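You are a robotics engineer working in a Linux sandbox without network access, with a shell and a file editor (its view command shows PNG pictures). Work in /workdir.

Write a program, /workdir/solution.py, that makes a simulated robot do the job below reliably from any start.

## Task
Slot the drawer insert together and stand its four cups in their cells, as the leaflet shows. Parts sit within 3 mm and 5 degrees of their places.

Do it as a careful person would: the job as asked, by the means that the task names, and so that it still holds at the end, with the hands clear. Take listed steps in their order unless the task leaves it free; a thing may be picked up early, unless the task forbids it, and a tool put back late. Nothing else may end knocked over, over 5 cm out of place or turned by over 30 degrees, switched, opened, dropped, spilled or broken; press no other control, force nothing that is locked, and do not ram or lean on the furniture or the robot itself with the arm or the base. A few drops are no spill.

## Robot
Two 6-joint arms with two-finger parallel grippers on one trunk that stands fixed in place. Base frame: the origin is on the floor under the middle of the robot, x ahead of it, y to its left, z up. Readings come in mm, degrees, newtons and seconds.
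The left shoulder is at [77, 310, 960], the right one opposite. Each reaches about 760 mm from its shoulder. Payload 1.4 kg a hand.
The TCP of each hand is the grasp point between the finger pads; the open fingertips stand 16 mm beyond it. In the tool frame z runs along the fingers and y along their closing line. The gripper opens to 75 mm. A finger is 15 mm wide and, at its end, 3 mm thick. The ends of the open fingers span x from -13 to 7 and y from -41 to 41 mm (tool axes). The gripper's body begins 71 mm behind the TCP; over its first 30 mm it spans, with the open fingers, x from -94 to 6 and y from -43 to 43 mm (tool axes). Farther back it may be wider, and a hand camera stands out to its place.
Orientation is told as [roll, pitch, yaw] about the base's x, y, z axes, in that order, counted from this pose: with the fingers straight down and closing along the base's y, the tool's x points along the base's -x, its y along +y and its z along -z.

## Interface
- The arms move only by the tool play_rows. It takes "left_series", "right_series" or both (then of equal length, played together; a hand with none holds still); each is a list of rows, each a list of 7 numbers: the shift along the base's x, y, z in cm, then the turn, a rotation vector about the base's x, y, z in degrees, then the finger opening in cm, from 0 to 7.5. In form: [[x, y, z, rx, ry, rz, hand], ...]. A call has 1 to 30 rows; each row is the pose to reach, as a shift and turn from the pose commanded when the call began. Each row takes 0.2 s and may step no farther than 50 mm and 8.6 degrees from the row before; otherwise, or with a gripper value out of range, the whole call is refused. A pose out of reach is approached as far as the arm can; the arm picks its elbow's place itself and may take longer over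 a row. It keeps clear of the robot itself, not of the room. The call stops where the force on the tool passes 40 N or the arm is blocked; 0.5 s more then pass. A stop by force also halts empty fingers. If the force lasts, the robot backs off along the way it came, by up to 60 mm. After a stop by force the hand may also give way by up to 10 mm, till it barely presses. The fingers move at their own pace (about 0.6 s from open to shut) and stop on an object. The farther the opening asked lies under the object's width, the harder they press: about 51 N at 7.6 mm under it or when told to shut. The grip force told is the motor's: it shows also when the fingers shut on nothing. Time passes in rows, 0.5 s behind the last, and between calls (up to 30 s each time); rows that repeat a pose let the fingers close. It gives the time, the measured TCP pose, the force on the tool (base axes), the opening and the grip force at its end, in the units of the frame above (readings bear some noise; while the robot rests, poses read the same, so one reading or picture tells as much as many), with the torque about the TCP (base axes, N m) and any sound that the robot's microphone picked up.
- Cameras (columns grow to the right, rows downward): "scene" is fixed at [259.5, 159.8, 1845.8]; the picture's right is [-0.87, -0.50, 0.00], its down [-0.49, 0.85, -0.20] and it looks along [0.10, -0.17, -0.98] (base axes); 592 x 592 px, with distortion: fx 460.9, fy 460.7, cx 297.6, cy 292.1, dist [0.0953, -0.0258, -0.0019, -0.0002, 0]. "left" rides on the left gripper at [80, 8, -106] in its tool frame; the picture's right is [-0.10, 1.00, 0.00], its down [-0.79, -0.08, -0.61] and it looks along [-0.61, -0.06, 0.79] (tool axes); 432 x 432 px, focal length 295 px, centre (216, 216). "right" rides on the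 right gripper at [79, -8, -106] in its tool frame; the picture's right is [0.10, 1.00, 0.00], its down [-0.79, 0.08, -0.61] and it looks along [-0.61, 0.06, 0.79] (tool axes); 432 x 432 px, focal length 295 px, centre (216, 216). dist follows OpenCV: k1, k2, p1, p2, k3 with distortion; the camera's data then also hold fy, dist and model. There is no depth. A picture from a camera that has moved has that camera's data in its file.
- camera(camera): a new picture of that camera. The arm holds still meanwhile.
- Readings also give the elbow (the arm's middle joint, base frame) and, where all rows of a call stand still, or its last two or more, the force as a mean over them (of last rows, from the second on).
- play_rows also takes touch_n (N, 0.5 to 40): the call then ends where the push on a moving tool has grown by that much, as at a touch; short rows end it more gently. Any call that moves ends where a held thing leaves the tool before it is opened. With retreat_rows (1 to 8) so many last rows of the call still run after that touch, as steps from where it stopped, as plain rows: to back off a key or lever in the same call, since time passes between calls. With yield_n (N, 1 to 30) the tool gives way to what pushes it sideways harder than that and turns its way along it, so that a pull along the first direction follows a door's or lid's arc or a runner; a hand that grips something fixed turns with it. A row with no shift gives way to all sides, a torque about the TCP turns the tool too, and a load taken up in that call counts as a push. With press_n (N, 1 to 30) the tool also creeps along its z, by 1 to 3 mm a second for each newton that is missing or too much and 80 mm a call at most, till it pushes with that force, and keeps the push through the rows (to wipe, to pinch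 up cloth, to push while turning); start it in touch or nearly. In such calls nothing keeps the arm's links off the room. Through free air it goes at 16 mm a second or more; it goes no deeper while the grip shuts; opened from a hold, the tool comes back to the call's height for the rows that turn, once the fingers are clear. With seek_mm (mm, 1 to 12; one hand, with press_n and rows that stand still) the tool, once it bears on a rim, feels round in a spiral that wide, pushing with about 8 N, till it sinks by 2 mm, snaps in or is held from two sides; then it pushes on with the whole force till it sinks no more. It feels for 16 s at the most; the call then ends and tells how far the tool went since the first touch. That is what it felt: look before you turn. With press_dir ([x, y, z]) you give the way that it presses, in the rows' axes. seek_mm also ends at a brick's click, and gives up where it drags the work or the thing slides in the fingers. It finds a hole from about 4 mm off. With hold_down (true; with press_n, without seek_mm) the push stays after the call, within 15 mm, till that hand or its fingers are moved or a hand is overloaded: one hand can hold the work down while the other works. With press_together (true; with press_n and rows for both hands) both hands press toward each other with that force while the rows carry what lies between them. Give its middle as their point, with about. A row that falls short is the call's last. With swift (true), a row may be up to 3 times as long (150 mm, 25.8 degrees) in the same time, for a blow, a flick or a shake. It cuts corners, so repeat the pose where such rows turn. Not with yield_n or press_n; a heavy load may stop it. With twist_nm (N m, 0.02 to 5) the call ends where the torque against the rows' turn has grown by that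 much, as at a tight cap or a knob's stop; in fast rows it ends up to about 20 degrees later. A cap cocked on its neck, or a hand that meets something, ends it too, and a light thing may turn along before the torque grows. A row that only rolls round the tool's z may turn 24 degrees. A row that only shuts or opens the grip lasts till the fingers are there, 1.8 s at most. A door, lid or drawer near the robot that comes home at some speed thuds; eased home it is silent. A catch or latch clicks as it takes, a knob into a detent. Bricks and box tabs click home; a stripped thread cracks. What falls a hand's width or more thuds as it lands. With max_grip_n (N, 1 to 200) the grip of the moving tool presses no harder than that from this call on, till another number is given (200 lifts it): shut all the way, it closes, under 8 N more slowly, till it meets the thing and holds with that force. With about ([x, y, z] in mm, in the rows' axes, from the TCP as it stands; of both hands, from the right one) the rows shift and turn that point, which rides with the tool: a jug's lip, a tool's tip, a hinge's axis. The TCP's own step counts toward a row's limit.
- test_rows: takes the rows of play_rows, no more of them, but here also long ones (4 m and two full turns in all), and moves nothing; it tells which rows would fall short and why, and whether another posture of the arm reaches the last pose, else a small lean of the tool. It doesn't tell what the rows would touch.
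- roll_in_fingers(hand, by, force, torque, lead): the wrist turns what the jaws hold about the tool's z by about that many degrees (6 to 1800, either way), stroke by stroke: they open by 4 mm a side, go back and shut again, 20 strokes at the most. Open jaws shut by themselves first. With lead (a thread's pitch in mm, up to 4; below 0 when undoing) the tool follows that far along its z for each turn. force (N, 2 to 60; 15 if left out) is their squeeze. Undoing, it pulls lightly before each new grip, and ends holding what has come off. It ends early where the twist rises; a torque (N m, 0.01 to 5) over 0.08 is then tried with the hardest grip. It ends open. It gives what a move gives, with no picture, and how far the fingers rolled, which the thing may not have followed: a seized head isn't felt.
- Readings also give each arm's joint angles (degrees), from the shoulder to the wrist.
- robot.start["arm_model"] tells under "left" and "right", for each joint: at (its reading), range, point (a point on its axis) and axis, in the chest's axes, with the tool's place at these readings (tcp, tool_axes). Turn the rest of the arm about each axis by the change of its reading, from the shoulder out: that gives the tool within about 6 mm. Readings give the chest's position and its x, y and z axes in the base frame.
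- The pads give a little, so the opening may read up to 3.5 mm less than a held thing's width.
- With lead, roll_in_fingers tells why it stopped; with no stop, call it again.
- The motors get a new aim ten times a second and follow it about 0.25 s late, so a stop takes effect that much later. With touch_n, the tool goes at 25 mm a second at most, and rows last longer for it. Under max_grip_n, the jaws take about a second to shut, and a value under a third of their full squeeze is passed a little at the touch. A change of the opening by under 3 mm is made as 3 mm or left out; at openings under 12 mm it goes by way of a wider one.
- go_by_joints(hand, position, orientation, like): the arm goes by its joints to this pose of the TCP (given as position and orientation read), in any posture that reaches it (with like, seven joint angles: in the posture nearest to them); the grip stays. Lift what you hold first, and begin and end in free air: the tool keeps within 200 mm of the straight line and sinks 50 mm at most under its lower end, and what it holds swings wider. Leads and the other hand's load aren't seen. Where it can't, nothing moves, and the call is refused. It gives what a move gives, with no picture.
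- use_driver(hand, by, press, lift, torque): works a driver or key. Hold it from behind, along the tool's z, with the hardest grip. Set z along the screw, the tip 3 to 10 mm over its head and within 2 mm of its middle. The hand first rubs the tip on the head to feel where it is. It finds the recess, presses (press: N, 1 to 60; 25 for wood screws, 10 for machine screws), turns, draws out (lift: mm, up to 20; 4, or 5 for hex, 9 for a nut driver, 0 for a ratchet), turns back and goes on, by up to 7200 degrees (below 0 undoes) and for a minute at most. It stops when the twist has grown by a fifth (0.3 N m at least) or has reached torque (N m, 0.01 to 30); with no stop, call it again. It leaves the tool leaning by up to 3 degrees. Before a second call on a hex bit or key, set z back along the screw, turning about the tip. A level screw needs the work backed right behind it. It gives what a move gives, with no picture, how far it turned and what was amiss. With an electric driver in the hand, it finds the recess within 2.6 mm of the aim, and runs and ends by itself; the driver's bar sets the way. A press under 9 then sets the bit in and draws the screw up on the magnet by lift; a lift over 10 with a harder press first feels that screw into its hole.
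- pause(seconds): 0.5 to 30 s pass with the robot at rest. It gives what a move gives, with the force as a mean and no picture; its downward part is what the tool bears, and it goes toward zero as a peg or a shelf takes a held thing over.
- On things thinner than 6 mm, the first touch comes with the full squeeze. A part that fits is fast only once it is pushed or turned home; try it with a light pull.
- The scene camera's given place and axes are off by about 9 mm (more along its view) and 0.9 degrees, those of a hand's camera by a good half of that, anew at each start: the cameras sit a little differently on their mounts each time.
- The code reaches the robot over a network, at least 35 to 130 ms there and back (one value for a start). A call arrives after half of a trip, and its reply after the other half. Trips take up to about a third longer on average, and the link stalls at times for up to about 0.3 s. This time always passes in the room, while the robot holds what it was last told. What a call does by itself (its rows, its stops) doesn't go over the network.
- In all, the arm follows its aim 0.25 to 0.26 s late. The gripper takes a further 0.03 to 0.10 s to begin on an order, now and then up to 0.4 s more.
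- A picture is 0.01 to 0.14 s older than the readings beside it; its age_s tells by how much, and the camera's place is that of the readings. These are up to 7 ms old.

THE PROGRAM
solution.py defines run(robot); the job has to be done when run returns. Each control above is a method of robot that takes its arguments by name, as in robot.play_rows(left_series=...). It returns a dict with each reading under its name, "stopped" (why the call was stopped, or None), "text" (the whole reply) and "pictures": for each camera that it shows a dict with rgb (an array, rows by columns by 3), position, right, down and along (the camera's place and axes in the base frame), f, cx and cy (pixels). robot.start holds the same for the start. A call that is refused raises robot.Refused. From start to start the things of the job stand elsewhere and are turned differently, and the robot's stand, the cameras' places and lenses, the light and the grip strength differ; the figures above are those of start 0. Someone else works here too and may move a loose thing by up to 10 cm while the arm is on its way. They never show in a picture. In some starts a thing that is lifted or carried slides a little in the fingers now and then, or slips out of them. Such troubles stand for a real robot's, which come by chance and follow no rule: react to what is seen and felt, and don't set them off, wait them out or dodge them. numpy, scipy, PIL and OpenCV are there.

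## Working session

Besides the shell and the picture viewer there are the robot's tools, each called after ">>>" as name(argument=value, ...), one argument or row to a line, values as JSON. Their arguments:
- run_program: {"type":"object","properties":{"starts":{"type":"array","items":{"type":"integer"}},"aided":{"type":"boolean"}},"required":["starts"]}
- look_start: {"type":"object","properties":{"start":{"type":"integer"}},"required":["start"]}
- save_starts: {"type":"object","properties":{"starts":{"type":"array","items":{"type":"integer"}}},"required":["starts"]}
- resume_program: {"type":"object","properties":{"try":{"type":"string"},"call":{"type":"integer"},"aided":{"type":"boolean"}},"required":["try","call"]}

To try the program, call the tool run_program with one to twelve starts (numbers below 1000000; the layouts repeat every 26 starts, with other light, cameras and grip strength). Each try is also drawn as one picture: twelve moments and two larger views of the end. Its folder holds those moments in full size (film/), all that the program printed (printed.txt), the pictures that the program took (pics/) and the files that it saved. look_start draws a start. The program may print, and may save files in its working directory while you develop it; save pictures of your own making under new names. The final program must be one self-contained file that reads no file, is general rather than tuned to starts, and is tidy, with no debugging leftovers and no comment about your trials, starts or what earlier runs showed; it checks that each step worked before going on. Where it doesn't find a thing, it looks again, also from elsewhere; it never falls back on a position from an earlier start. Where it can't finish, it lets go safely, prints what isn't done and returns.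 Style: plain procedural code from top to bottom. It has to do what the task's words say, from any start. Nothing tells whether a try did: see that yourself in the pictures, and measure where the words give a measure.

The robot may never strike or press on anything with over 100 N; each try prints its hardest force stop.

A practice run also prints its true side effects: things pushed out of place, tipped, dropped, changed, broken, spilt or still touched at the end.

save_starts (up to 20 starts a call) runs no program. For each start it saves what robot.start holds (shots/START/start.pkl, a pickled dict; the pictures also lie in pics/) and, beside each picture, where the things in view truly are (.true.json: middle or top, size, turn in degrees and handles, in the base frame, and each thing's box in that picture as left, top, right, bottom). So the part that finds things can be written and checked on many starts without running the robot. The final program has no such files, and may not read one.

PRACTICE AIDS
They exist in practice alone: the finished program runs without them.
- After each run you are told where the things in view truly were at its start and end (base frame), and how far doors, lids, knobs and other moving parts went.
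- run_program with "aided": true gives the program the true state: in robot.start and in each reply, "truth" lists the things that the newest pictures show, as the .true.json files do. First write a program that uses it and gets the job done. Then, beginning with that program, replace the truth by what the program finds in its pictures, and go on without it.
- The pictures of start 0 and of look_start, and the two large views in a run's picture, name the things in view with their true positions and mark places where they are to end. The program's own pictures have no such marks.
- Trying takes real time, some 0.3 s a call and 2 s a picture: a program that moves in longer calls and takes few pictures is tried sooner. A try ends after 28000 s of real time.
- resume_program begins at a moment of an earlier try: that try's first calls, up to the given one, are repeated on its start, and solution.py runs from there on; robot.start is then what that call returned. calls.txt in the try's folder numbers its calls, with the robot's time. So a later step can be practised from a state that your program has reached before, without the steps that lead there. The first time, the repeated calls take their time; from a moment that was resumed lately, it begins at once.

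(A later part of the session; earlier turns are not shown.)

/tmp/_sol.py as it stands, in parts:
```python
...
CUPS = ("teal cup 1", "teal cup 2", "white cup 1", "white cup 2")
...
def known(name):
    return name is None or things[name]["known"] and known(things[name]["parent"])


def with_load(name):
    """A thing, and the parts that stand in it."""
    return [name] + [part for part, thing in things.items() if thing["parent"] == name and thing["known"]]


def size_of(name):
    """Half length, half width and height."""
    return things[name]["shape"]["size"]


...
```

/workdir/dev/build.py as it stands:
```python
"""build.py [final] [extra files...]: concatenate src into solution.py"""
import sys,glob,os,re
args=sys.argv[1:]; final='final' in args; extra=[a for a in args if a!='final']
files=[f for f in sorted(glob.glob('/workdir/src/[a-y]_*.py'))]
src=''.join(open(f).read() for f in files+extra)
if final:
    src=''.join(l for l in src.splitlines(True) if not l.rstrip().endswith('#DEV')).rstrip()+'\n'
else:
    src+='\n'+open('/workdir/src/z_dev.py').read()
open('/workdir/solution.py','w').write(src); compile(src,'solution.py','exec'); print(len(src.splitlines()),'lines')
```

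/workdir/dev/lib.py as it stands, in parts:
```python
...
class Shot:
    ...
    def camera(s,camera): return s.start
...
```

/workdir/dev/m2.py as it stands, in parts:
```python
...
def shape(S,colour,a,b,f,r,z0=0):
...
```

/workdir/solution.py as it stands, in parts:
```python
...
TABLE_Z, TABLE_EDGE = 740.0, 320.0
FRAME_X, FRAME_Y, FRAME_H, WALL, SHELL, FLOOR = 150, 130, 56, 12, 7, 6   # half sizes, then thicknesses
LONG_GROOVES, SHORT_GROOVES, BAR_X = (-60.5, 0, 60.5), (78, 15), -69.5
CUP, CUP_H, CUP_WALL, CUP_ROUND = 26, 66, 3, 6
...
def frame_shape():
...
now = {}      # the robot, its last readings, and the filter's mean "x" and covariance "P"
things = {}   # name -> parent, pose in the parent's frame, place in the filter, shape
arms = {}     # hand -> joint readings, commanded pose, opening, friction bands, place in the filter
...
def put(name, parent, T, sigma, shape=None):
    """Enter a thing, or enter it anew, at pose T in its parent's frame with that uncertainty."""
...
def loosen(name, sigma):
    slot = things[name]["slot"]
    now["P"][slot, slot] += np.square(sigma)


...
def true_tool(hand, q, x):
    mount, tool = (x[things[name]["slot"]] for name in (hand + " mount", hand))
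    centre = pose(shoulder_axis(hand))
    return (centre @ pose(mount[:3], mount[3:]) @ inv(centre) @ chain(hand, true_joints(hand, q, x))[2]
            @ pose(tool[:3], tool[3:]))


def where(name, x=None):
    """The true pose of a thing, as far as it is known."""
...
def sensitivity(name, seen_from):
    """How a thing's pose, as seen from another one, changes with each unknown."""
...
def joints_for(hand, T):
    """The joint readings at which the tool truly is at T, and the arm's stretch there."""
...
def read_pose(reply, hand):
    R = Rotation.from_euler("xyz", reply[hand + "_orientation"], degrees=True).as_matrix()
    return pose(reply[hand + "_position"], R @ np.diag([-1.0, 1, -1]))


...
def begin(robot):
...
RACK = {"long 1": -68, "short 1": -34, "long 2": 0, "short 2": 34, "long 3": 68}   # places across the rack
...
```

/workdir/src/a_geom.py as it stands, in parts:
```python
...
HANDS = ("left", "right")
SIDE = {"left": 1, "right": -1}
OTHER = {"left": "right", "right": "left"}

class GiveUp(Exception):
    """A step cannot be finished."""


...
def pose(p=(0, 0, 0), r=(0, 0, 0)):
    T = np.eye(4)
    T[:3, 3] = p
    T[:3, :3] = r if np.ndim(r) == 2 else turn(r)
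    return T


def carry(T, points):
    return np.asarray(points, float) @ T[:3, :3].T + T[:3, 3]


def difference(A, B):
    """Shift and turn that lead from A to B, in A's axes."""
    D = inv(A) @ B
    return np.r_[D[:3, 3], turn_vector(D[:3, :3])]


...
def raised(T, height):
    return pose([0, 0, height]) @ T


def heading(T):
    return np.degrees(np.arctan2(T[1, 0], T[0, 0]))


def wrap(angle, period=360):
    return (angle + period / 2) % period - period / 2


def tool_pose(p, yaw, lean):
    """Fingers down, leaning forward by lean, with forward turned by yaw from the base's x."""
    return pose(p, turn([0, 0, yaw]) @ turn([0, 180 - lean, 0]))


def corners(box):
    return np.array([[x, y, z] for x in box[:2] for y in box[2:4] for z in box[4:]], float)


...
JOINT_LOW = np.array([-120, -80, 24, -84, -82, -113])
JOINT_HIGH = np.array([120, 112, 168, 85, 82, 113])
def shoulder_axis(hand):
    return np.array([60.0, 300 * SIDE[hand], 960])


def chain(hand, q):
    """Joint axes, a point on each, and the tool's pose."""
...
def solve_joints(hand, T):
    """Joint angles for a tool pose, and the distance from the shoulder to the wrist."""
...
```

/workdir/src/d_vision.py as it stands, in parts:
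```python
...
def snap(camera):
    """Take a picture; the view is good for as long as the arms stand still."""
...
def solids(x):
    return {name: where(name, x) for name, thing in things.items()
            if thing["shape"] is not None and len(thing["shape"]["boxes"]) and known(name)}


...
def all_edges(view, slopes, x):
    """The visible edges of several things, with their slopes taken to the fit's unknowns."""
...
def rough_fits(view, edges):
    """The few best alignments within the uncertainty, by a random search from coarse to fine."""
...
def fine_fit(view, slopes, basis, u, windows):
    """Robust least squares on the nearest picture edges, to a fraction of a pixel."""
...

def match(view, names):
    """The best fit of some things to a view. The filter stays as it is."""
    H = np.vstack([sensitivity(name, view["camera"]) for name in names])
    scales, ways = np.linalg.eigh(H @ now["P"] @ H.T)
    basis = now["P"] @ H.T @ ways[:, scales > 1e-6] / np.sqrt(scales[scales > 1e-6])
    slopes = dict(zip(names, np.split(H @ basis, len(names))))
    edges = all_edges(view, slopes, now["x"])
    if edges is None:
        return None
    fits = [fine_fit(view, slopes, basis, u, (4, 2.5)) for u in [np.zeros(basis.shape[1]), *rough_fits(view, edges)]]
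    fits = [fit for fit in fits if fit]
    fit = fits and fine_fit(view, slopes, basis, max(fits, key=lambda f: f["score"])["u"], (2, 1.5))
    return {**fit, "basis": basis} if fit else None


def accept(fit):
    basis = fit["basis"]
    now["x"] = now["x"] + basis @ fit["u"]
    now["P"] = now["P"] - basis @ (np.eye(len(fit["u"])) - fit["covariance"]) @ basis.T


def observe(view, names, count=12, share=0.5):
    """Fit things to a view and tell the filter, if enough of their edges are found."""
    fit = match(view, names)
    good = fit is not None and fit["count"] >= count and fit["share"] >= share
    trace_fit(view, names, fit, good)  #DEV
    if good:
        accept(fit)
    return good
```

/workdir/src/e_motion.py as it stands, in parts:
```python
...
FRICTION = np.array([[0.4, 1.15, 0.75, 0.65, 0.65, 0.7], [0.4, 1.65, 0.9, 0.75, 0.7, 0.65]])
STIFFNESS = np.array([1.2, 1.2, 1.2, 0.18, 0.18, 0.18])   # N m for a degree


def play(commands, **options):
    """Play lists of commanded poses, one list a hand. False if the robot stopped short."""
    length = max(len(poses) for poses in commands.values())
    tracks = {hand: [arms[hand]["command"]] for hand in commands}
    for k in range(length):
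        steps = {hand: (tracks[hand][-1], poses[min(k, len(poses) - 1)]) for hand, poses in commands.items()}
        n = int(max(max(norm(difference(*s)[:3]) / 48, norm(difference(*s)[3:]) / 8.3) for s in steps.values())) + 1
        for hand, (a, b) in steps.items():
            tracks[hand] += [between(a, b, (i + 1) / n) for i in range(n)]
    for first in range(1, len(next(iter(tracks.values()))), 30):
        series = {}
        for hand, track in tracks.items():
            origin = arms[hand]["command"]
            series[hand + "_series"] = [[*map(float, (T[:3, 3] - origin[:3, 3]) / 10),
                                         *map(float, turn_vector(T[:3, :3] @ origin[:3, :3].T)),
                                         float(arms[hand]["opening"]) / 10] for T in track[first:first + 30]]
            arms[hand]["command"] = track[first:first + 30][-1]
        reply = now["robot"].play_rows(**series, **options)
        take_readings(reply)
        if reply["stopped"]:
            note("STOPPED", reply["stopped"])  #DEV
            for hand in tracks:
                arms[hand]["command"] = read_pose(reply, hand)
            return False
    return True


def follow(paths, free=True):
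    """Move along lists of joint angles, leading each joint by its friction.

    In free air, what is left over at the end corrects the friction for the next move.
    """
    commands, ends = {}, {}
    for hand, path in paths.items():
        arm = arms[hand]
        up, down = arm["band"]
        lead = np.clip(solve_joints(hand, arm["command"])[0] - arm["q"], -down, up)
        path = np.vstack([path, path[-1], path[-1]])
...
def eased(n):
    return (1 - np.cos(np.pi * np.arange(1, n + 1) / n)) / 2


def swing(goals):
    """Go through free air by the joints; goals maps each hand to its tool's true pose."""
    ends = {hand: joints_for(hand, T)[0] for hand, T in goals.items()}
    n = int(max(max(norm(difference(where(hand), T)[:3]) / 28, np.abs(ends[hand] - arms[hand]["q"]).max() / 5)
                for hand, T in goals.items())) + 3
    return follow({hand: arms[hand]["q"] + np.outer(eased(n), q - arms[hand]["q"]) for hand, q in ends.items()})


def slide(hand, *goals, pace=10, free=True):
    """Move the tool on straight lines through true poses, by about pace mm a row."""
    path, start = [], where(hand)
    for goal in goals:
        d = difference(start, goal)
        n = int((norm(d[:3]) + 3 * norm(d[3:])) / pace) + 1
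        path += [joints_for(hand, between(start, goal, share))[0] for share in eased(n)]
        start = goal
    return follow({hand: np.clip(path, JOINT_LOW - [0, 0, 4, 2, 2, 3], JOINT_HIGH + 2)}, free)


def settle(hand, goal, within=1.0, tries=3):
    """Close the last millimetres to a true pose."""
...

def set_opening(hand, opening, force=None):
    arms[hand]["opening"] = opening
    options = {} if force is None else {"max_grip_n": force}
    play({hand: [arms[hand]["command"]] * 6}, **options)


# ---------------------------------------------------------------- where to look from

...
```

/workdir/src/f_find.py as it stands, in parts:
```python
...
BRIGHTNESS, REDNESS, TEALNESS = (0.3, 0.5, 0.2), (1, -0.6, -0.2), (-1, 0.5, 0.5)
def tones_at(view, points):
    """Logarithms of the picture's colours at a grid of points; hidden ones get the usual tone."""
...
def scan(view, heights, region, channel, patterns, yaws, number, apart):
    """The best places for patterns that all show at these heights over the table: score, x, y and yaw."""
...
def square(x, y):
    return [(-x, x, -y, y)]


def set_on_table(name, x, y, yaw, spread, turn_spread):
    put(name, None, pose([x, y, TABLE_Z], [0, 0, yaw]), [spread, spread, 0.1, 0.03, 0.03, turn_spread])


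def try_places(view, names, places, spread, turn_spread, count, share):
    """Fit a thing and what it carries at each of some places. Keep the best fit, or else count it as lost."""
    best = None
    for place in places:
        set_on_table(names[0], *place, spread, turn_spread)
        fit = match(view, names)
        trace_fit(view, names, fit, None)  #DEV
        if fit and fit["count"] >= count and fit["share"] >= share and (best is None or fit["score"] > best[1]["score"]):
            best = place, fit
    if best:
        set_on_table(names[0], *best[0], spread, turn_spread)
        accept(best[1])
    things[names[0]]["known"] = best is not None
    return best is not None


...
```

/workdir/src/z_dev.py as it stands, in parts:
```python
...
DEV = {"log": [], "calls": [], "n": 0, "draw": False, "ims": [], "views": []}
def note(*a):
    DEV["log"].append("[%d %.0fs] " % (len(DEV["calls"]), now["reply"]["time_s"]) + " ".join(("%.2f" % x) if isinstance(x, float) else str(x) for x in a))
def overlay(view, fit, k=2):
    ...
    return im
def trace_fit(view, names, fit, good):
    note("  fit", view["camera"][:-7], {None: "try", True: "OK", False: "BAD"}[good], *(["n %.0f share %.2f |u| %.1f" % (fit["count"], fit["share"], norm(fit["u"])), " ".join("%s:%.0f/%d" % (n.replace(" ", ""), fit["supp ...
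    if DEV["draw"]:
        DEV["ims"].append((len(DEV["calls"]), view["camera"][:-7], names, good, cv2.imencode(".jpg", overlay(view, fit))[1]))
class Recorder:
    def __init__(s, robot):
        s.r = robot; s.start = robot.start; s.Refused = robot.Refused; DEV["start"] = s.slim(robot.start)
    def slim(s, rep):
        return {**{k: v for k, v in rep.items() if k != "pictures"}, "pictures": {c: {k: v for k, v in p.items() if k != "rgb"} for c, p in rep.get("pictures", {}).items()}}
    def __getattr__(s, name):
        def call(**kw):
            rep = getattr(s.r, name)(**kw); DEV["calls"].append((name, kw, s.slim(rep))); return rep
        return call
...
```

```bash
cd /workdir && python3 - <<'E'
p='src/a_geom.py'; s=open(p).read()
s=s.replace('''class GiveUp(Exception):
    """A step cannot be finished."""
''','''class Mishap(Exception):
    """A step went wrong and has to be begun again."""


class GiveUp(Exception):
    """A step cannot be finished."""
''')
open(p,'w').write(s)

p='src/d_vision.py'; s=open(p).read()
a=s.index("def match(")
s=s[:a]+'''def match(view, names):
    """The best fit of some things, with what stands in them, to a view. The filter stays as it is."""
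    owners = {part: name for name in names for part in with_load(name)} | {name: name for name in names}
    H = np.vstack([sensitivity(part, view["camera"]) for part in owners])
    scales, ways = np.linalg.eigh(H @ now["P"] @ H.T)
    basis = now["P"] @ H.T @ ways[:, scales > 1e-6] / np.sqrt(scales[scales > 1e-6])
    slopes = dict(zip(owners, np.split(H @ basis, len(owners))))
    edges = all_edges(view, slopes, now["x"])
    if edges is None:
        return None
    fits = [fine_fit(view, slopes, basis, u, (4, 2.5)) for u in [np.zeros(basis.shape[1]), *rough_fits(view, edges)]]
    fits = [fit for fit in fits if fit]
    fit = fits and fine_fit(view, slopes, basis, max(fits, key=lambda f: f["score"])["u"], (2, 1.5))
    if not fit:
        return None
    owner = np.array(list(owners.values()))[fit["edges"]["owner"]]
    found = {name: fit["support"][owner == name] for name in names}
    trace_fit(view, found, fit)  #DEV
    return {**fit, "basis": basis,
            "seen": [name for name, support in found.items() if support.sum() >= 8 and support.mean() >= 0.47],
            "missed": [name for name, support in found.items() if len(support) >= 10 and support.mean() < 0.47]}


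def accept(fit):
    basis = fit["basis"]
    now["x"] = now["x"] + basis @ fit["u"]
    now["P"] = now["P"] - basis @ (np.eye(len(fit["u"])) - fit["covariance"]) @ basis.T


def leeway(name):
    """How a thing may have moved unnoticed."""
    parent = things[name]["parent"]
    return [20, 20, 0, 0, 0, 7] if parent is None else [8, 0.4, 8, 0.6, 7, 0.6] if parent in HANDS else [3, 2, 6, 2, 2, 1]


def observe(view, names):
    """Fit things to a view and tell the filter. Gives those that were seen."""
    names = [name for name in names if known(name)]
    fit = match(view, names) if names else None
    if fit and fit["missed"]:
        note("  MISSED", fit["missed"])  #DEV
        before = now["P"].copy()
        for name in fit["missed"]:
            loosen(name, leeway(name))
        second = match(view, names)
        if second and second["score"] > fit["score"] + 4 and set(second["seen"]) & set(fit["missed"]):
            note("  FOUND AGAIN")  #DEV
            fit = second
        else:
            now["P"] = before
    if fit and fit["missed"]:
        names = [name for name in names if name not in fit["missed"]]
        fit = match(view, names) if names else None
    if not fit or not fit["seen"]:
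        return []
    accept(fit)
    return fit["seen"]


def look(hand, *names):
    return observe(snap(hand), names)


'''
open(p,'w').write(s)

p='src/e_motion.py'; s=open(p).read()
s=s.replace('''STIFFNESS = np.array([1.2, 1.2, 1.2, 0.18, 0.18, 0.18])   # N m for a degree
''','')
s=s.replace('''            for hand in tracks:
                arms[hand]["command"] = read_pose(reply, hand)
            return False
    return True
''','''            for hand in tracks:
                arms[hand]["command"] = read_pose(reply, hand)
        check_holds()
        if reply["stopped"]:
            return False
    return True


def check_holds():
    for hand in HANDS:
        name = arms[hand]["holds"]
        if name and arms[hand]["gap"] < size_of(name)[1]:
            arms[hand]["holds"] = None
            things[name]["known"] = False
            raise Mishap(f"the {name} slipped out of the {hand} hand")
''')
a=s.index("def swing("); b=s.index("def slide(")
s=s[:a]+s[b:]
a=s.index("# ---------------------------------------------------------------- where to look from")
s=s[:a]+'''# ---------------------------------------------------------------- keeping clear

TALLEST = 72   # nothing that the hands pass over stands higher
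HAND_BALLS = np.array([[0, 0, 0, 25], [-12, 0, -38, 48], [-44, 0, -88, 66], [-44, 0, -160, 52], [30, 0, -112, 30], [80, 0, -106, 34]])


def reachable(hand, T, stretch=502):
    q, reach = joints_for(hand, T)
    return reach < stretch and (q > JOINT_LOW).all() and (q < JOINT_HIGH).all()


def drawn_in(hand, T):
    """The pose, brought nearer to the shoulder if it is too far out."""
    inward = (shoulder_axis(hand) - T[:3, 3]) * [1, 1, 0]
    return pose(inward / norm(inward) * max(0, 1.1 * (joints_for(hand, T)[1] - 500))) @ T


def load_points(hand):
    """Points along the lower and upper side of what the hand holds, in the tool's axes."""
    name = arms[hand]["holds"]
    if not name:
        return np.zeros((0, 3))
    half, _, height = size_of(name)
    return carry(inv(where(hand)) @ where(name), [[x, 0, z] for x in np.linspace(-half, half, 7) for z in (0, height)])


def arm_balls(hand, T):
    """Balls that cover the arm and its load with the tool at T, each as middle and radius."""
    joints = chain(hand, solve_joints(hand, T)[0])[1]
    links = [[*(a + share * (b - a)), 48] for a, b in zip(joints[1:3], joints[2:4]) for share in (0.25, 0.5, 0.75, 1)]
    load = carry(T, load_points(hand))
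    return np.vstack([np.c_[carry(T, HAND_BALLS[:, :3]), HAND_BALLS[:, 3]], links, np.c_[load, np.full(len(load), 25)]])


def fine_balls(hand, T, gap):
    """Small balls along the fingers and the gripper's lower side, and a roomy one round the camera."""
    share = np.linspace(0, 1, 6)[:, None]
    finger = np.vstack([(1 - share) * [x, gap / 2 + 1, 15, 2] + share * [far, gap / 2 + 9, -62, 9] for x, far in ((4, 6), (-6, -52))])
    body = [[x, y, -80, 18] for x in (-88, -44, 0) for y in (-40, 0, 40)]
    balls = np.vstack([finger, finger * [1, -1, 1, 1], body, [82, 8 * SIDE[hand], -108, 32]])
    return np.c_[carry(T, balls[:, :3]), balls[:, 3]]


def clearance(balls, others):
    return (norm(balls[:, None, :3] - others[:, :3], axis=2) - balls[:, 3:] - others[:, 3]).min()


def room(balls, ignore):
    """The least distance between some balls and the known things."""
    gaps = []
    for name, T in solids(now["x"]).items():
        if name not in ignore:
            boxes, points = things[name]["shape"]["boxes"], carry(inv(T), balls[:, :3])
            outside = np.maximum(np.maximum(boxes[:, 0::2].min(0) - points, points - boxes[:, 1::2].max(0)), 0)
            gaps.append((norm(outside, axis=1) - balls[:, 3]).min())
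    return min(gaps)


def rest_pose(hand):
    return tool_pose((280, 450 * SIDE[hand], TABLE_Z + 250), 0, 5)


def best_way(hand, start, T):
    """A path of joint angles to a true pose, over the things and past the other arm, and its margin."""
    end, others, load = joints_for(hand, T)[0], arm_balls(OTHER[hand], where(OTHER[hand])), load_points(hand)
    rows = int(max(norm(chain(hand, start)[2][:3, 3] - T[:3, 3]) / 28, np.abs(end - start).max() / 5)) + 3
    ways = []
    for up, back in ((0, 0), (40, 0), (100, 0), (40, 90), (150, 90)):
        path, margins = [], []
        for share in [0, *eased(rows + (up + back) // 15)]:
            arch = np.sin(np.pi * share) ** 0.6 if 0 < share < 1 else 0
            bent = pose([-back * arch, 0, up * arch]) @ chain(hand, start + share * (end - start))[2]
            path.append(np.clip(solve_joints(hand, bent)[0], JOINT_LOW - 4, JOINT_HIGH + 4))
            tool = true_tool(hand, path[-1], now["x"])
            balls = fine_balls(hand, tool, arms[hand]["gap"])
            lowest = np.r_[balls[:, 2] - balls[:, 3], carry(tool, load)[:, 2]].min()
            margins.append([lowest - TABLE_Z - TALLEST - 15, clearance(arm_balls(hand, tool), others) - 15])
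        excused = np.minimum([min(margins[0][0], margins[-1][0]) - 2, margins[0][1] - 2], 0)
        ways.append(((margins - excused).min(), path[1:]))
        if ways[-1][0] >= 0:
            break
    return max(ways, key=lambda way: way[0])


def travel(hand, T):
    """Go through free air to a true pose; if the other arm is in the way, go round or park it."""
    other = OTHER[hand]
    margin, path = best_way(hand, arms[hand]["q"], T)
    if margin < 0:
        mover = hand if arms[other]["holds"] else other
        note("   parks", mover, margin)  #DEV
        follow({mover: best_way(mover, arms[mover]["q"], rest_pose(mover))[1]})
        margin, path = best_way(hand, arms[hand]["q"], T)
    if margin < -15 or not follow({hand: path}):
        raise Mishap(f"the {hand} arm's way is blocked")


def view_pose(hand, target, yaw, slant, distance):
    """The tool's pose from which its camera sees the target, at that slant from the vertical, clear of the fingers."""
    sight = tool_pose((0, 0, 0), yaw, slant)[:3, 2]
    return tool_pose(target - distance * sight, yaw, slant - 24) @ pose([-80, -8 * SIDE[hand], 106])


def go_to_view(hand, points, yaw, slant, distance, busy=()):
    """Go to the pose nearest to the wished view that sees the points past the other arm's busy poses."""
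    points = np.atleast_2d(points)
    others = np.vstack([arm_balls(OTHER[hand], T) for T in busy or [rest_pose(OTHER[hand])]])
    changes = [(a, b, c) for a in range(-75, 76, 15) for b in range(-30, 31, 10) for c in range(0, 241, 40)]
    for a, b, c in sorted(changes, key=lambda v: norm(np.divide(v, [30, 15, 70]))):
        T = view_pose(hand, points.mean(0), yaw + a, slant + b, distance + c)
        if not 20 < slant + b < 72 or T[2, 3] < TABLE_Z + 125 or T[0, 3] < 200 or not reachable(hand, T, 495):
            continue
        lens = carry(T, [80, 0, -106])
        sights = np.array([[*(lens + share * (p - lens)), 0] for p in points for share in np.arange(0.2, 0.7, 0.1)])
        if clearance(arm_balls(hand, T), others) > 40 and clearance(sights, others) > 0:
            note("   view", hand, yaw + a, slant + b, distance + c)  #DEV
            return travel(hand, T)
    raise Mishap("there is no place to look from")


'''
open(p,'w').write(s)

p='src/f_find.py'; s=open(p).read()
a=s.index("def try_places"); 
s=s[:a]+'''def try_places(view, name, places, spread, turn_spread, count):
    """Fit a thing at each of some places. Keep the best fit, or else count the thing as lost."""
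    best = None
    for place in places:
        set_on_table(name, *place[-3:], spread, turn_spread)
        fit = match(view, [name])
        if fit and fit["count"] >= count and fit["share"] >= 0.55 and (best is None or fit["score"] > best[1]["score"]):
            best = place, fit
    if best:
        set_on_table(name, *best[0][-3:], spread, turn_spread)
        accept(best[1])
    things[name]["known"] = best is not None


def spot_frame(view):
    pattern = square(FRAME_X, FRAME_Y), square(FRAME_X + 16, FRAME_Y + 16)
    found = scan(view, (0, FRAME_H), (340, 680, -280, 280), REDNESS, [pattern], np.arange(-30, 31, 3), 2, 30)
    try_places(view, "frame", found, 15, 3.5, 50)


def spot_rack(view):
    y = where("frame")[1, 3]
    tops = [(-size_of(name)[0], size_of(name)[0], RACK[name] - 3, RACK[name] + 3) for name in with_load("rack")[1:]]
    found = scan(view, [50], (400, 660, y + 140, y + 400), BRIGHTNESS, [(tops, square(150, 85))], np.arange(-10, 11, 2), 3, 22)
    try_places(view, "rack", found, 9, 3, 35)


def spot_holder(view):
    y = where("frame")[1, 3]
    blocks = [(x - 12, x + 12, -14, 14) for x in (-90, 90)], [(x - 22, x + 22, -20, 20) for x in (-90, 90)]
    found = scan(view, [12], (400, 660, y - 300, y - 100), BRIGHTNESS, [blocks], np.arange(-12, 13, 3), 3, 15)
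    try_places(view, "holder", found, 8, 3, 25)


def spot_cups(view):
    """Look for the cups whose places are not known, by the four bright sides of their rims."""
    y = where("frame")[1, 3]
    bands = [((22.8, 26.4), (17, 29)), ((-26.4, -22.8), (-29, -17))]
    sides = [([(*rim, -18, 18)], [(*band, -18, 18)]) for rim, band in bands]
    sides += [([(-18, 18, *rim)], [(-18, 18, *band)]) for rim, band in bands]
    for score, u, v, yaw in scan(view, [CUP_H], (330, 860, y - 520, y + 60), BRIGHTNESS, sides, np.arange(0, 90, 6), 8, 45):
        mouth = carry(pose([u, v, TABLE_Z], [0, 0, yaw]), corners([-12, 12, -12, 12, CUP_H - 8, CUP_H]))
        colour = "teal" if np.median(tones_at(view, mouth[None]) @ TEALNESS) > 0.2 else "white"
        missing = [name for name in CUPS if name.startswith(colour) and not known(name)]
        taken = [name for name in CUPS if known(name) and norm(where(name)[:2, 3] - [u, v]) < 45]
        if score > 0.11 and missing and not taken:
            note("   rim", colour, "%.2f %.0f %.0f" % (score, u, v))  #DEV
            try_places(view, missing[0], [(u, v, yaw)], 6, 5, 16)


def search(names, spot, hand, sights):
    """Look from one place after the other, at last with the scene camera, till the things are known.

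    A sight is x, y, yaw, slant and distance.
    """
    for sight in [*sights, None]:
        if all(known(name) for name in names):
            return
        if sight:
            go_to_view(hand, [*sight[:2], TABLE_Z + 45], *sight[2:])
        else:
            park()
        view = snap(hand if sight else "scene")
        observe(view, ["frame"])
        spot(view)
    if not all(known(name) for name in names):
        raise Mishap("cannot find the " + " and the ".join(name for name in names if not known(name)))


def park():
    for hand in sorted(HANDS, key=lambda hand: where(hand)[0, 3]):
        travel(hand, rest_pose(hand))


def find_frame(hand):
    s = SIDE[hand]
    search(["frame"], spot_frame, hand, [(490, 110 * s, -15 * s, 36, 480), (490, 0, -40 * s, 40, 480), (490, -60 * s, -30 * s, 45, 560)])


def find_rack():
    y = where("frame")[1, 3] + 240
    search(["rack"], spot_rack, "left", [(510, y, -10, 35, 340), (510, y, -30, 30, 460), (510, y + 50, 15, 35, 460)])


def find_holder():
    y = where("frame")[1, 3] - 165
    search(["holder"], spot_holder, "right", [(510, y, 5, 35, 340), (510, y, 40, 35, 300), (510, y - 30, 0, 30, 460)])


def find_cups():
    y = where("frame")[1, 3] - 280
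    search(CUPS, spot_cups, "right", [(450, y, 0, 24, 420), (670, y, 0, 40, 400), (690, y + 90, 25, 35, 330), (690, y - 90, -10, 35, 330),
                                      (430, y + 100, 25, 25, 330), (430, y - 100, -15, 25, 330), (560, y, 45, 35, 360)])


def find_front():
    """Tell by the grooves for the short dividers whether the frame's FRONT is the near or the far side."""
    votes = 0
    for hand, yaw in (("left", -40), ("right", 40), ("left", -70), ("right", 70)):
        go_to_view(hand, carry(where("frame"), [-20, 0, 40]), yaw, 42, 380)
        view = snap(hand)
        if observe(view, ["frame"]):
            for facing in (1, -1):
                things["frame"]["shape"] = frame_shape(facing)
                fit = match(view, ["frame"])
                votes += facing * fit["score"] if fit else 0
        note("   votes", votes)  #DEV
        now["facing"] = 1 if votes >= 0 else -1
        things["frame"]["shape"] = frame_shape(now["facing"])
        if abs(votes) > 8:
            return
    things["frame"]["known"] = False
    raise Mishap("cannot tell the frame's front")


'''
open(p,'w').write(s)

p='src/z_dev.py'; s=open(p).read()
a=s.index("def trace_fit"); b=s.index("class Recorder")
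s=s[:a]+'''def trace_fit(view, found, fit):
    note("  fit", view["camera"][:-7], "u%.1f" % norm(fit["u"]), " ".join("%s:%.0f/%d" % (n.replace(" ", ""), s.sum(), len(s)) for n, s in found.items()))
    if DEV["draw"]:
        DEV["ims"].append((len(DEV["calls"]), view["camera"][:-7], list(found), all(len(s) < 10 or s.mean() > .47 for s in found.values()), cv2.imencode(".jpg", overlay(view, fit))[1]))
'''+s[b:]
open(p,'w').write(s)
E
cat > src/g_hand.py <<'E'
# ---------------------------------------------------------------- taking hold and letting go

def carrier(name):
    """The thing that stands on the table and bears this one, or else the thing itself."""
    parent = things[name]["parent"]
    return name if parent is None or parent in HANDS else parent


def close_on(hand, name, grip, hover, opening, width, force):
    """Come down on a thing under the hand camera's guidance and shut the fingers; grip is the tool's pose on it."""
    def above(height):
        return drawn_in(hand, raised(where(name) @ grip, height))

    set_opening(hand, 75)
    travel(hand, above(hover + 50))
    expected = where(name)
    for _ in range(2):
        if name not in look(hand, *dict.fromkeys([carrier(name), name])):
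            things[carrier(name)]["known"] = False
            raise Mishap(f"the {name} is not where it was")
        if norm(difference(expected, where(name))[:3]) > 25:
            raise Mishap(f"the {name} has moved")
        slide(hand, above(hover))
    set_opening(hand, opening)
    settle(hand, above(hover))
    slide(hand, where(name) @ grip, pace=7)
    settle(hand, where(name) @ grip, tries=2)
    miss = difference(where(name) @ grip, where(hand))
    if norm(miss[:3]) < 6:
        set_opening(hand, 0, force)
    note("   grip", name, miss, "gap", arms[hand]["gap"], now["reply"][hand + "_gripper_force"])  #DEV
    if not width - 4 < arms[hand]["gap"] < width + 2:
        let_go(hand, opening)
        raise Mishap(f"the {hand} hand missed the {name}")


def take(hand, name, grip, hover, opening, force):
    """Grip a part by its two faces; the pads square it up between them."""
    close_on(hand, name, grip, hover, opening, 2 * size_of(name)[1], force)
    held = inv(where(hand)) @ where(name)
    across = np.array([0, np.sign(held[1, 1]), 0])
    along = held[:3, 0] * [1, 0, 1] / norm(held[::2, 0])
    put(name, hand, pose(held[:3, 3] * [1, 0, 1], np.array([along, across, np.cross(along, across)]).T), [1.5, 0.4, 1.5, 0.5, 0.8, 0.5])
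    arms[hand]["holds"] = name


def rise(hand, height):
    slide(hand, raised(where(hand), 30), drawn_in(hand, raised(where(hand), height)), pace=12, free=False)


def let_go(hand, opening):
    arms[hand]["holds"] = None
    set_opening(hand, opening)
    rise(hand, 85)
    set_opening(hand, 75)


def tool_for(hand, T):
    """The tool's pose that brings what the hand holds to T."""
    return T @ inv(where(arms[hand]["holds"])) @ where(hand)


# ---------------------------------------------------------------- moving the frame

def shift_frame(x, y):
    """Slide the frame over the table by its near wall."""
    goal = pose([x, y, TABLE_Z])
    for _ in range(3):
        hand = "left" if y > 0 else "right"
        find_frame(hand)
        close_on(hand, "frame", tool_pose((WALL / 2 - FRAME_X, 30.25 * now["facing"], 44), -90 * SIDE[hand], 15), 46, 36, WALL, 200)
        grip = inv(where("frame")) @ where(hand)
        slide(hand, goal @ grip, pace=6, free=False)
        settle(hand, goal @ grip, within=2, tries=1)
        reached = where(hand) @ inv(grip)
        set_on_table("frame", *reached[:2, 3], heading(reached), 4, 2)
        let_go(hand, 36)
        go_to_view(hand, carry(where("frame"), [-20, 0, 40]), -40 * SIDE[hand], 42, 380)
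        things["frame"]["known"] = "frame" in look(hand, "frame")
        miss = difference(goal, where("frame"))
        note("   frame", miss)  #DEV
        if known("frame") and norm(miss[:2]) < 12 and abs(miss[5]) < 3:
            return
    raise Mishap("the frame does not slide to its place")


def clear_lane(x):
    """The y at which the frame, at that x, has the most room between the things beside it."""
    sides = np.array([[u, v, 8, 0] for u in np.linspace(-FRAME_X, FRAME_X, 31) for v in (-FRAME_Y, FRAME_Y)])
    middle = (where("rack")[1, 3] - 82 + where("holder")[1, 3] + 14) / 2
    return max(middle + np.arange(-12, 13, 2), key=lambda y: room(sides + [x, y, TABLE_Z, 0], ["table", *with_load("frame")]))


# ---------------------------------------------------------------- putting a part into the frame

def in_frame(x, y, z, yaw):
    """A pose that is told from the frame's FRONT, as the leaflet tells it."""
    return pose(r=[0, 0, 90 - 90 * now["facing"]]) @ pose([x, y, z], [0, 0, yaw])


def off_seat(name, seat):
    return difference(where("frame") @ seat, where(name))


def watch(name, *cameras):
    """Measure the held part against the frame. The part may have slid in the fingers, and the frame on the table."""
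    loosen(name, [1.2, 0.05, 1.2, 0.1, 0.8, 0.1])
    loosen("frame", [0.5, 0.5, 0, 0, 0, 0.15])
    seen = [thing for camera in cameras for thing in look(camera, "frame", name)]
    return "frame" in seen and name in seen


def lower_in(hand, name, seat, hover, steps):
    """Line the held part up over its seat and lower it by steps of shift, lift and tilt. True if it got home."""
    def go(shift, lift, tilt, **options):
        goal = tool_for(hand, where("frame") @ seat @ pose([shift, 0, lift], [0, tilt, 0]))
        slide(hand, goal, **options)
        return goal

    for attempt in range(5):
        settle(hand, go(*hover), tries=2)
        sure = watch(name, OTHER[hand], hand)
        miss = off_seat(name, seat) - [hover[0], 0, hover[1], 0, hover[2], 0]
        note("   hover", miss, sure)  #DEV
        if attempt and sure and norm(miss[:3]) < 2.5 and norm(miss[3:]) < 1.5:
            break
    if not sure:
        return False
    for shift, lift, tilt in steps:
        go(shift, lift, tilt, pace=4, free=False)
        watch(name, OTHER[hand])
        miss = off_seat(name, seat) - [shift, 0, lift, 0, tilt, 0]
        note("   step %.0f" % lift, miss, "F", np.array(now["reply"][hand + "_ft_force"]))  #DEV
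        if miss[2] + size_of(name)[0] * abs(np.radians(miss[4])) > 7.5:
            return False
    return is_seated(name, seat)


def is_seated(name, seat):
    miss = off_seat(name, seat)
    return norm(miss[:2]) < 3.5 and miss[2] + size_of(name)[0] * abs(np.radians(miss[4])) < 3.5 and norm(miss[3:]) < 4


def insert(hand, name, seat, hover, steps, opening, view_yaw):
    """Carry the held part over the frame, put it into its seat, let go and check."""
    watcher = OTHER[hand]
    half, _, height = size_of(name)
    for attempt in range(5):
        find_frame(watcher)
        high, low = (drawn_in(hand, tool_for(hand, raised(where("frame") @ seat, lift))) for lift in (105 - seat[2, 3], 0))
        if attempt:
            slide(hand, high, free=False)
        else:
            travel(hand, high)
        ends = carry(where("frame") @ seat, [[-half, 0, height + 5], [half, 0, height + 5]])
        go_to_view(watcher, ends, -SIDE[watcher] * (view_yaw + 20 * (attempt % 2)), 50, 240 + half / 2, [high, low])
        loosen(name, [3, 0, 3, 0, 2, 0])
        if "frame" not in look(watcher, "frame", name) + look(hand, "frame", name):
            things["frame"]["known"] = False
        elif lower_in(hand, name, seat, hover, steps):
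            break
        else:
            note("   NOT IN")  #DEV
            rise(hand, max(30, 90 - seat[2, 3] - off_seat(name, seat)[2]))
    else:
        raise GiveUp(f"the {name} does not go into its place")
    put(name, "frame", seat, [1, 1, 1.5, 0.7, 0.5, 0.5])
    let_go(hand, opening)
    seen = look(watcher, "frame", name)
    if name not in seen:
        go_to_view(hand, ends, -40 * SIDE[hand], 35, 320)
        seen = look(hand, "frame", name)
    note("   SEAT", name, off_seat(name, seat), name in seen)  #DEV
    if name not in seen or not is_seated(name, seat):
        raise Mishap(f"the {name} did not stay in its place")
    put(name, "frame", seat, np.zeros(6))
    now["done"][name] = seat


E
cat > src/h_job.py <<'E'
# ---------------------------------------------------------------- dividers and bar

WORK_X = 435   # where both arms reach all of the frame
BOARDS = {"short 1": (SHORT_GROOVES[0], 0, FLOOR, 90), "short 2": (SHORT_GROOVES[1], 0, FLOOR, 90),
          "long 1": (0, LONG_GROOVES[0], FLOOR, 0), "long 2": (0, LONG_GROOVES[1], FLOOR, 0),
          "long 3": (0, LONG_GROOVES[2], FLOOR, 0), "bar": (BAR_X, 0, 34, 90)}


def hand_over(name):
    """Pass a long divider from the left hand to the right one, which turns it end for end."""
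    crosswise = pose([400, -15, TABLE_Z + 130], [0, 0, -90])
    travel("left", tool_for("left", crosswise))
    go_to_view("right", carry(where(name), [20, 0, 30]), 25, 55, 300, [where("left")])
    loosen(name, [3, 0, 3, 0, 2, 0])
    look("right", name)
    take("right", name, tool_pose((46.5, 0, 38), 180, 28), 42, 28, 200)
    arms["left"]["holds"] = None
    set_opening("left", 28)
    slide("left", pose([0, 40, 60]) @ where("left"))
    set_opening("left", 75)


def fit_board(name):
    turned = name.startswith("long") and now["facing"] < 0
    hand = "right" if name == "bar" else "left"
    if not any(arms[side]["holds"] == name for side in HANDS):
        if name == "bar":
            find_holder()
            take(hand, name, tool_pose((-30.25, 0, 31), 0, 20), 62, 22, 200)
        else:
            find_rack()
            take(hand, name, tool_pose((-83 if turned else -35, 0, 38), 0, 28), 42, 22, 200)
        rise(hand, 110)
    if turned:
        if arms["left"]["holds"]:
            hand_over(name)
        hand = "right"
    seat = in_frame(*BOARDS[name])
    if not name.startswith("long"):
        seat = pose(seat[:3, 3], [0, 0, -90 * SIDE[hand]])
    # One end goes in first and is set against the frame; then the other end comes down.
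    first = -1 if name.startswith("long") and not turned else 1
    entry, slope = FRAME_H - seat[2, 3], size_of(name)[0] * np.radians(3)
    steps = [(-1.3 * first, entry - 7 + slope, 3 * first), (3 * first, entry - 7 + slope, 3 * first), (2 * first, entry - 9, 0)]
    steps += [(0, lift, 0) for lift in (entry / 2 + 3, entry / 2 - 9) if lift < entry - 10] + [(0, -3, 0)]
    insert(hand, name, seat, (-1.3 * first, entry + 6 + slope, 3 * first), steps, 22, 75 if name.startswith("long") else 20)


# ---------------------------------------------------------------- cups

CELLS = [("teal", 109.5, 90.75), ("white", 109.5, -30.25), ("white", 46.5, 30.25), ("teal", 46.5, -90.75)]
LEANS = np.arange(10, 61, 5)
CUP_FORCE = 25


def cup_grip(lean):
    """The fingertips reach less far down the cup than it stands out of its cell."""
    sin, cos = np.sin(np.radians(lean)), np.cos(np.radians(lean))
    return tool_pose((-20 * sin, 0, CUP_H - 13.5 + 17 * cos + 5 * sin), 0, lean)


def grip_costs(hand, name, T, lifts):
    """How awkward it is to hold the cup at T, for each of its sides and each lean of the hand."""
    costs = np.full((4, len(LEANS)), np.inf)
    outward = T[:2, 3] - shoulder_axis(hand)[:2]
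    for side in range(4):
        askew = abs(wrap(heading(T) + 90 * side - np.degrees(np.arctan2(outward[1], outward[0]))))
        for k, lean in enumerate(LEANS if askew < 95 else ()):
            tools = [raised(T, lift) @ pose(r=[0, 0, 90 * side]) @ cup_grip(lean) for lift in lifts]
            if all(reachable(hand, tool, 510) for tool in tools):
                stretch, space = joints_for(hand, tools[-1])[1], room(fine_balls(hand, tools[0], 72), [name])
                if space > 2:
                    costs[side, k] = (((lean - 22) / 20) ** 2 + (askew / 70) ** 2 + (max(0, stretch - 470) / 18) ** 2
                                      + (max(0, 14 - space) / 6) ** 2)
    return costs


def best_carry(starts, ends):
    """The least awkward way between two tables of costs: cost, hand, side at the start, side at the end, lean."""
    options = []
    for hand in starts:
        total = starts[hand][:, None] + ends[hand][None]
        first, last, k = np.unravel_index(total.argmin(), total.shape)
        options.append((total.min(), hand, first, last, LEANS[k]))
    return min(options)


def free_spots(name):
    """Places on the table, right of the frame, where a cup can be stood meanwhile; the roomiest first."""
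    y = where("frame")[1, 3]
    spots = [(room(np.array([[u, v, TABLE_Z + 10, 37]]), [name, "table"]), u, v)
             for u in range(380, 601, 44) for v in y - np.arange(215, 316, 33)]
    return [pose([u, v, TABLE_Z], [0, 0, yaw]) for space, u, v in sorted(spots, reverse=True) if space > 20 for yaw in (0, 30, 60)]


def plan_carry(name, seat):
    """How to carry the cup straight to its seat, or else to a spot from which it can be; then also that spot."""
    here = {hand: grip_costs(hand, name, where(name), [0]) for hand in HANDS}
    there = {hand: grip_costs(hand, name, where("frame") @ seat, [8, 62]) for hand in HANDS}
    plans = [(*best_carry(here, there), None)]
    for spot in free_spots(name):
        if min(plans, key=lambda plan: plan[0])[0] < 7:
            break
        between_stop = {hand: grip_costs(hand, name, spot, [0]) for hand in HANDS}
        first, second = best_carry(here, between_stop), best_carry(between_stop, there)
        plans.append((0.4 * first[0] + second[0] + 2, *first[1:], spot))
    plan = min(plans, key=lambda plan: plan[0])
    note("   plan", len(plans), "%.1f" % plans[0][0], "%.1f" % plan[0], plan[1:5], None if plan[5] is None else plan[5][:2, 3])  #DEV
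    if plan[0] == np.inf:
        raise GiveUp(f"the {name} is out of reach")
    return plan[1:]


def set_down(hand, name, spot):
    travel(hand, tool_for(hand, raised(spot, 100)))
    slide(hand, tool_for(hand, raised(spot, 12)))
    slide(hand, tool_for(hand, raised(spot, -3)), pace=3, free=False)
    set_on_table(name, *where(name)[:2, 3], heading(where(name)), 3, 3)
    let_go(hand, 72)


def look_at_cup(name):
    """Measure a cup and its neighbours from close by."""
    middle = carry(where(name), [0, 0, CUP_H / 2])
    outward = middle - shoulder_axis("right")
    go_to_view("right", middle, np.degrees(np.arctan2(outward[1], outward[0])), 35, 250)
    view = snap("right")
    loose = [cup for cup in CUPS if cup not in now["done"] and norm(where(cup)[:2, 3] - middle[:2]) < 150]
    for cup in loose:
        loosen(cup, [4, 4, 0, 0, 0, 6])
    if name not in observe(view, loose):
        things[name]["known"] = False
        spot_cups(view)
        raise Mishap(f"the {name} is not where it was")


def stand_cup():
    """Stand the nearest of the loose cups in the farthest free cell of its colour."""
    for _ in range(3):
        find_cups()
        name = min((cup for cup in CUPS if cup not in now["done"]), key=lambda cup: norm(where(cup)[:3, 3] - shoulder_axis("right")))
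        seats = [in_frame(x, y, FLOOR, 0) for colour, x, y in CELLS if name.startswith(colour)]
        seat = max((seat for seat in seats if all(norm(seat[:3, 3] - taken[:3, 3]) > 1 for taken in now["done"].values())),
                   key=lambda seat: seat[0, 3] + seat[1, 3])
        note("=====", name, where(name)[:2, 3], seat[:2, 3])  #DEV
        look_at_cup(name)
        hand, first, last, lean, spot = plan_carry(name, seat)
        set_on_table(name, *where(name)[:2, 3], heading(where(name)) + 90 * first, 3, 3)
        take(hand, name, cup_grip(lean), 45, 72, CUP_FORCE)
        rise(hand, 105)
        look(hand, name)
        quarter = pose(r=[0, 0, 90 * last])
        if spot is None:
            return insert(hand, name, seat @ quarter, (0, 58, 0), [(0, 40, 0), (0, 18, 0), (0, -2.5, 0)], 64, 60)
        set_down(hand, name, spot @ quarter)
    raise Mishap(f"the {name} cannot be brought to its cell")


# ---------------------------------------------------------------- the job

def survey():
    for hand in HANDS:
        fit = match(snap(hand), [hand + " fingers"])
        if fit and fit["share"] > 0.55:
            accept(fit)
    spot_frame(snap("scene"))


def persist(step, *arguments):
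    """Do a step, beginning it again after each mishap."""
    for _ in range(5):
        note("=====", step.__name__, *arguments)  #DEV
        try:
            return step(*arguments)
        except Mishap as mishap:
            note("MISHAP", mishap)  #DEV
            reason = mishap
            if "slipped" in str(mishap): raise GiveUp(mishap)  #DEV
    raise GiveUp(reason)


def find_parts():
    find_frame("left")
    find_front()
    find_rack()
    find_holder()
    find_cups()


def run(robot):
    begin(robot)
    now["done"] = {}
    try:
        survey()
        persist(find_parts)
        home = where("frame")[0, 3]
        persist(shift_frame, WORK_X, clear_lane(WORK_X))
        for name in BOARDS:
            persist(fit_board, name)
        for _ in CUPS:
            persist(stand_cup)
        persist(shift_frame, home - 15, clear_lane(home - 15))
    except GiveUp as reason:
        note("GIVE UP", reason)  #DEV
        print(f"Not finished: {reason}. Not in place: {', '.join(name for name in (*BOARDS, *CUPS) if name not in now['done']) or 'nothing'}.")
        snap("scene"); snap("left"); snap("right")  #DEV
    park()
E
python3 - <<'E'
p='/workdir/src/e_motion.py'; s=open(p).read()
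s=s.replace('''def set_opening(hand, opening, force=None):
    arms[hand]["opening"] = opening
    options = {} if force is None else {"max_grip_n": force}
    play({hand: [arms[hand]["command"]] * 6}, **options)
''','''def set_opening(hand, opening, force=None):
    if opening != arms[hand]["opening"]:
        arms[hand]["opening"] = opening
        play({hand: [arms[hand]["command"]] * (8 if force else 5)}, **({"max_grip_n": force} if force else {}))
''')
open(p,'w').write(s)
E
python3 dev/build.py && python3 -m pyflakes solution.py 2>&1 | head; python3 --version
```

```text
1539 lines
python3.13: No module named pyflakes
Python 3.13.15
```

```bash
cd /workdir && wc -l src/*.py && cat > dev/lint.py <<'E'
import ast,builtins,symtable,sys,collections
src=open('/workdir/solution.py').read(); top=symtable.symtable(src,'s','exec')
defined={s.get_name() for s in top.get_symbols() if s.is_assigned() or s.is_imported() or s.is_namespace()}|set(dir(builtins))
used=collections.Counter(n.id for n in ast.walk(ast.parse(src)) if isinstance(n,ast.Name) and isinstance(n.ctx,ast.Load))
def walk(t):
    for s in t.get_symbols():
        if s.is_global() and s.is_referenced() and s.get_name() not in defined: print('undefined',s.get_name(),'in',t.get_name())
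        if t is not top and s.is_local() and s.get_name() in defined-set(dir(builtins)): print('shadows',s.get_name(),'in',t.get_name())
    for c in t.get_children(): walk(c)
walk(top); print('unused',[n for n in defined-set(dir(builtins)) if not used[n]])
d=collections.Counter(n.name for n in ast.parse(src).body if isinstance(n,ast.FunctionDef)); print('twice',[k for k,v in d.items() if v>1], 'longest line',max(map(len,src.splitlines())))
E
python3 dev/lint.py
```

```text
  133 src/a_geom.py
  135 src/b_shapes.py
  176 src/c_state.py
  279 src/d_vision.py
  225 src/e_motion.py
  168 src/f_find.py
  179 src/g_hand.py
  207 src/h_job.py
   36 src/z_dev.py
 1538 total
shadows play in true_joints
shadows play in take_readings
unused ['os']
twice ['run'] longest line 185
```

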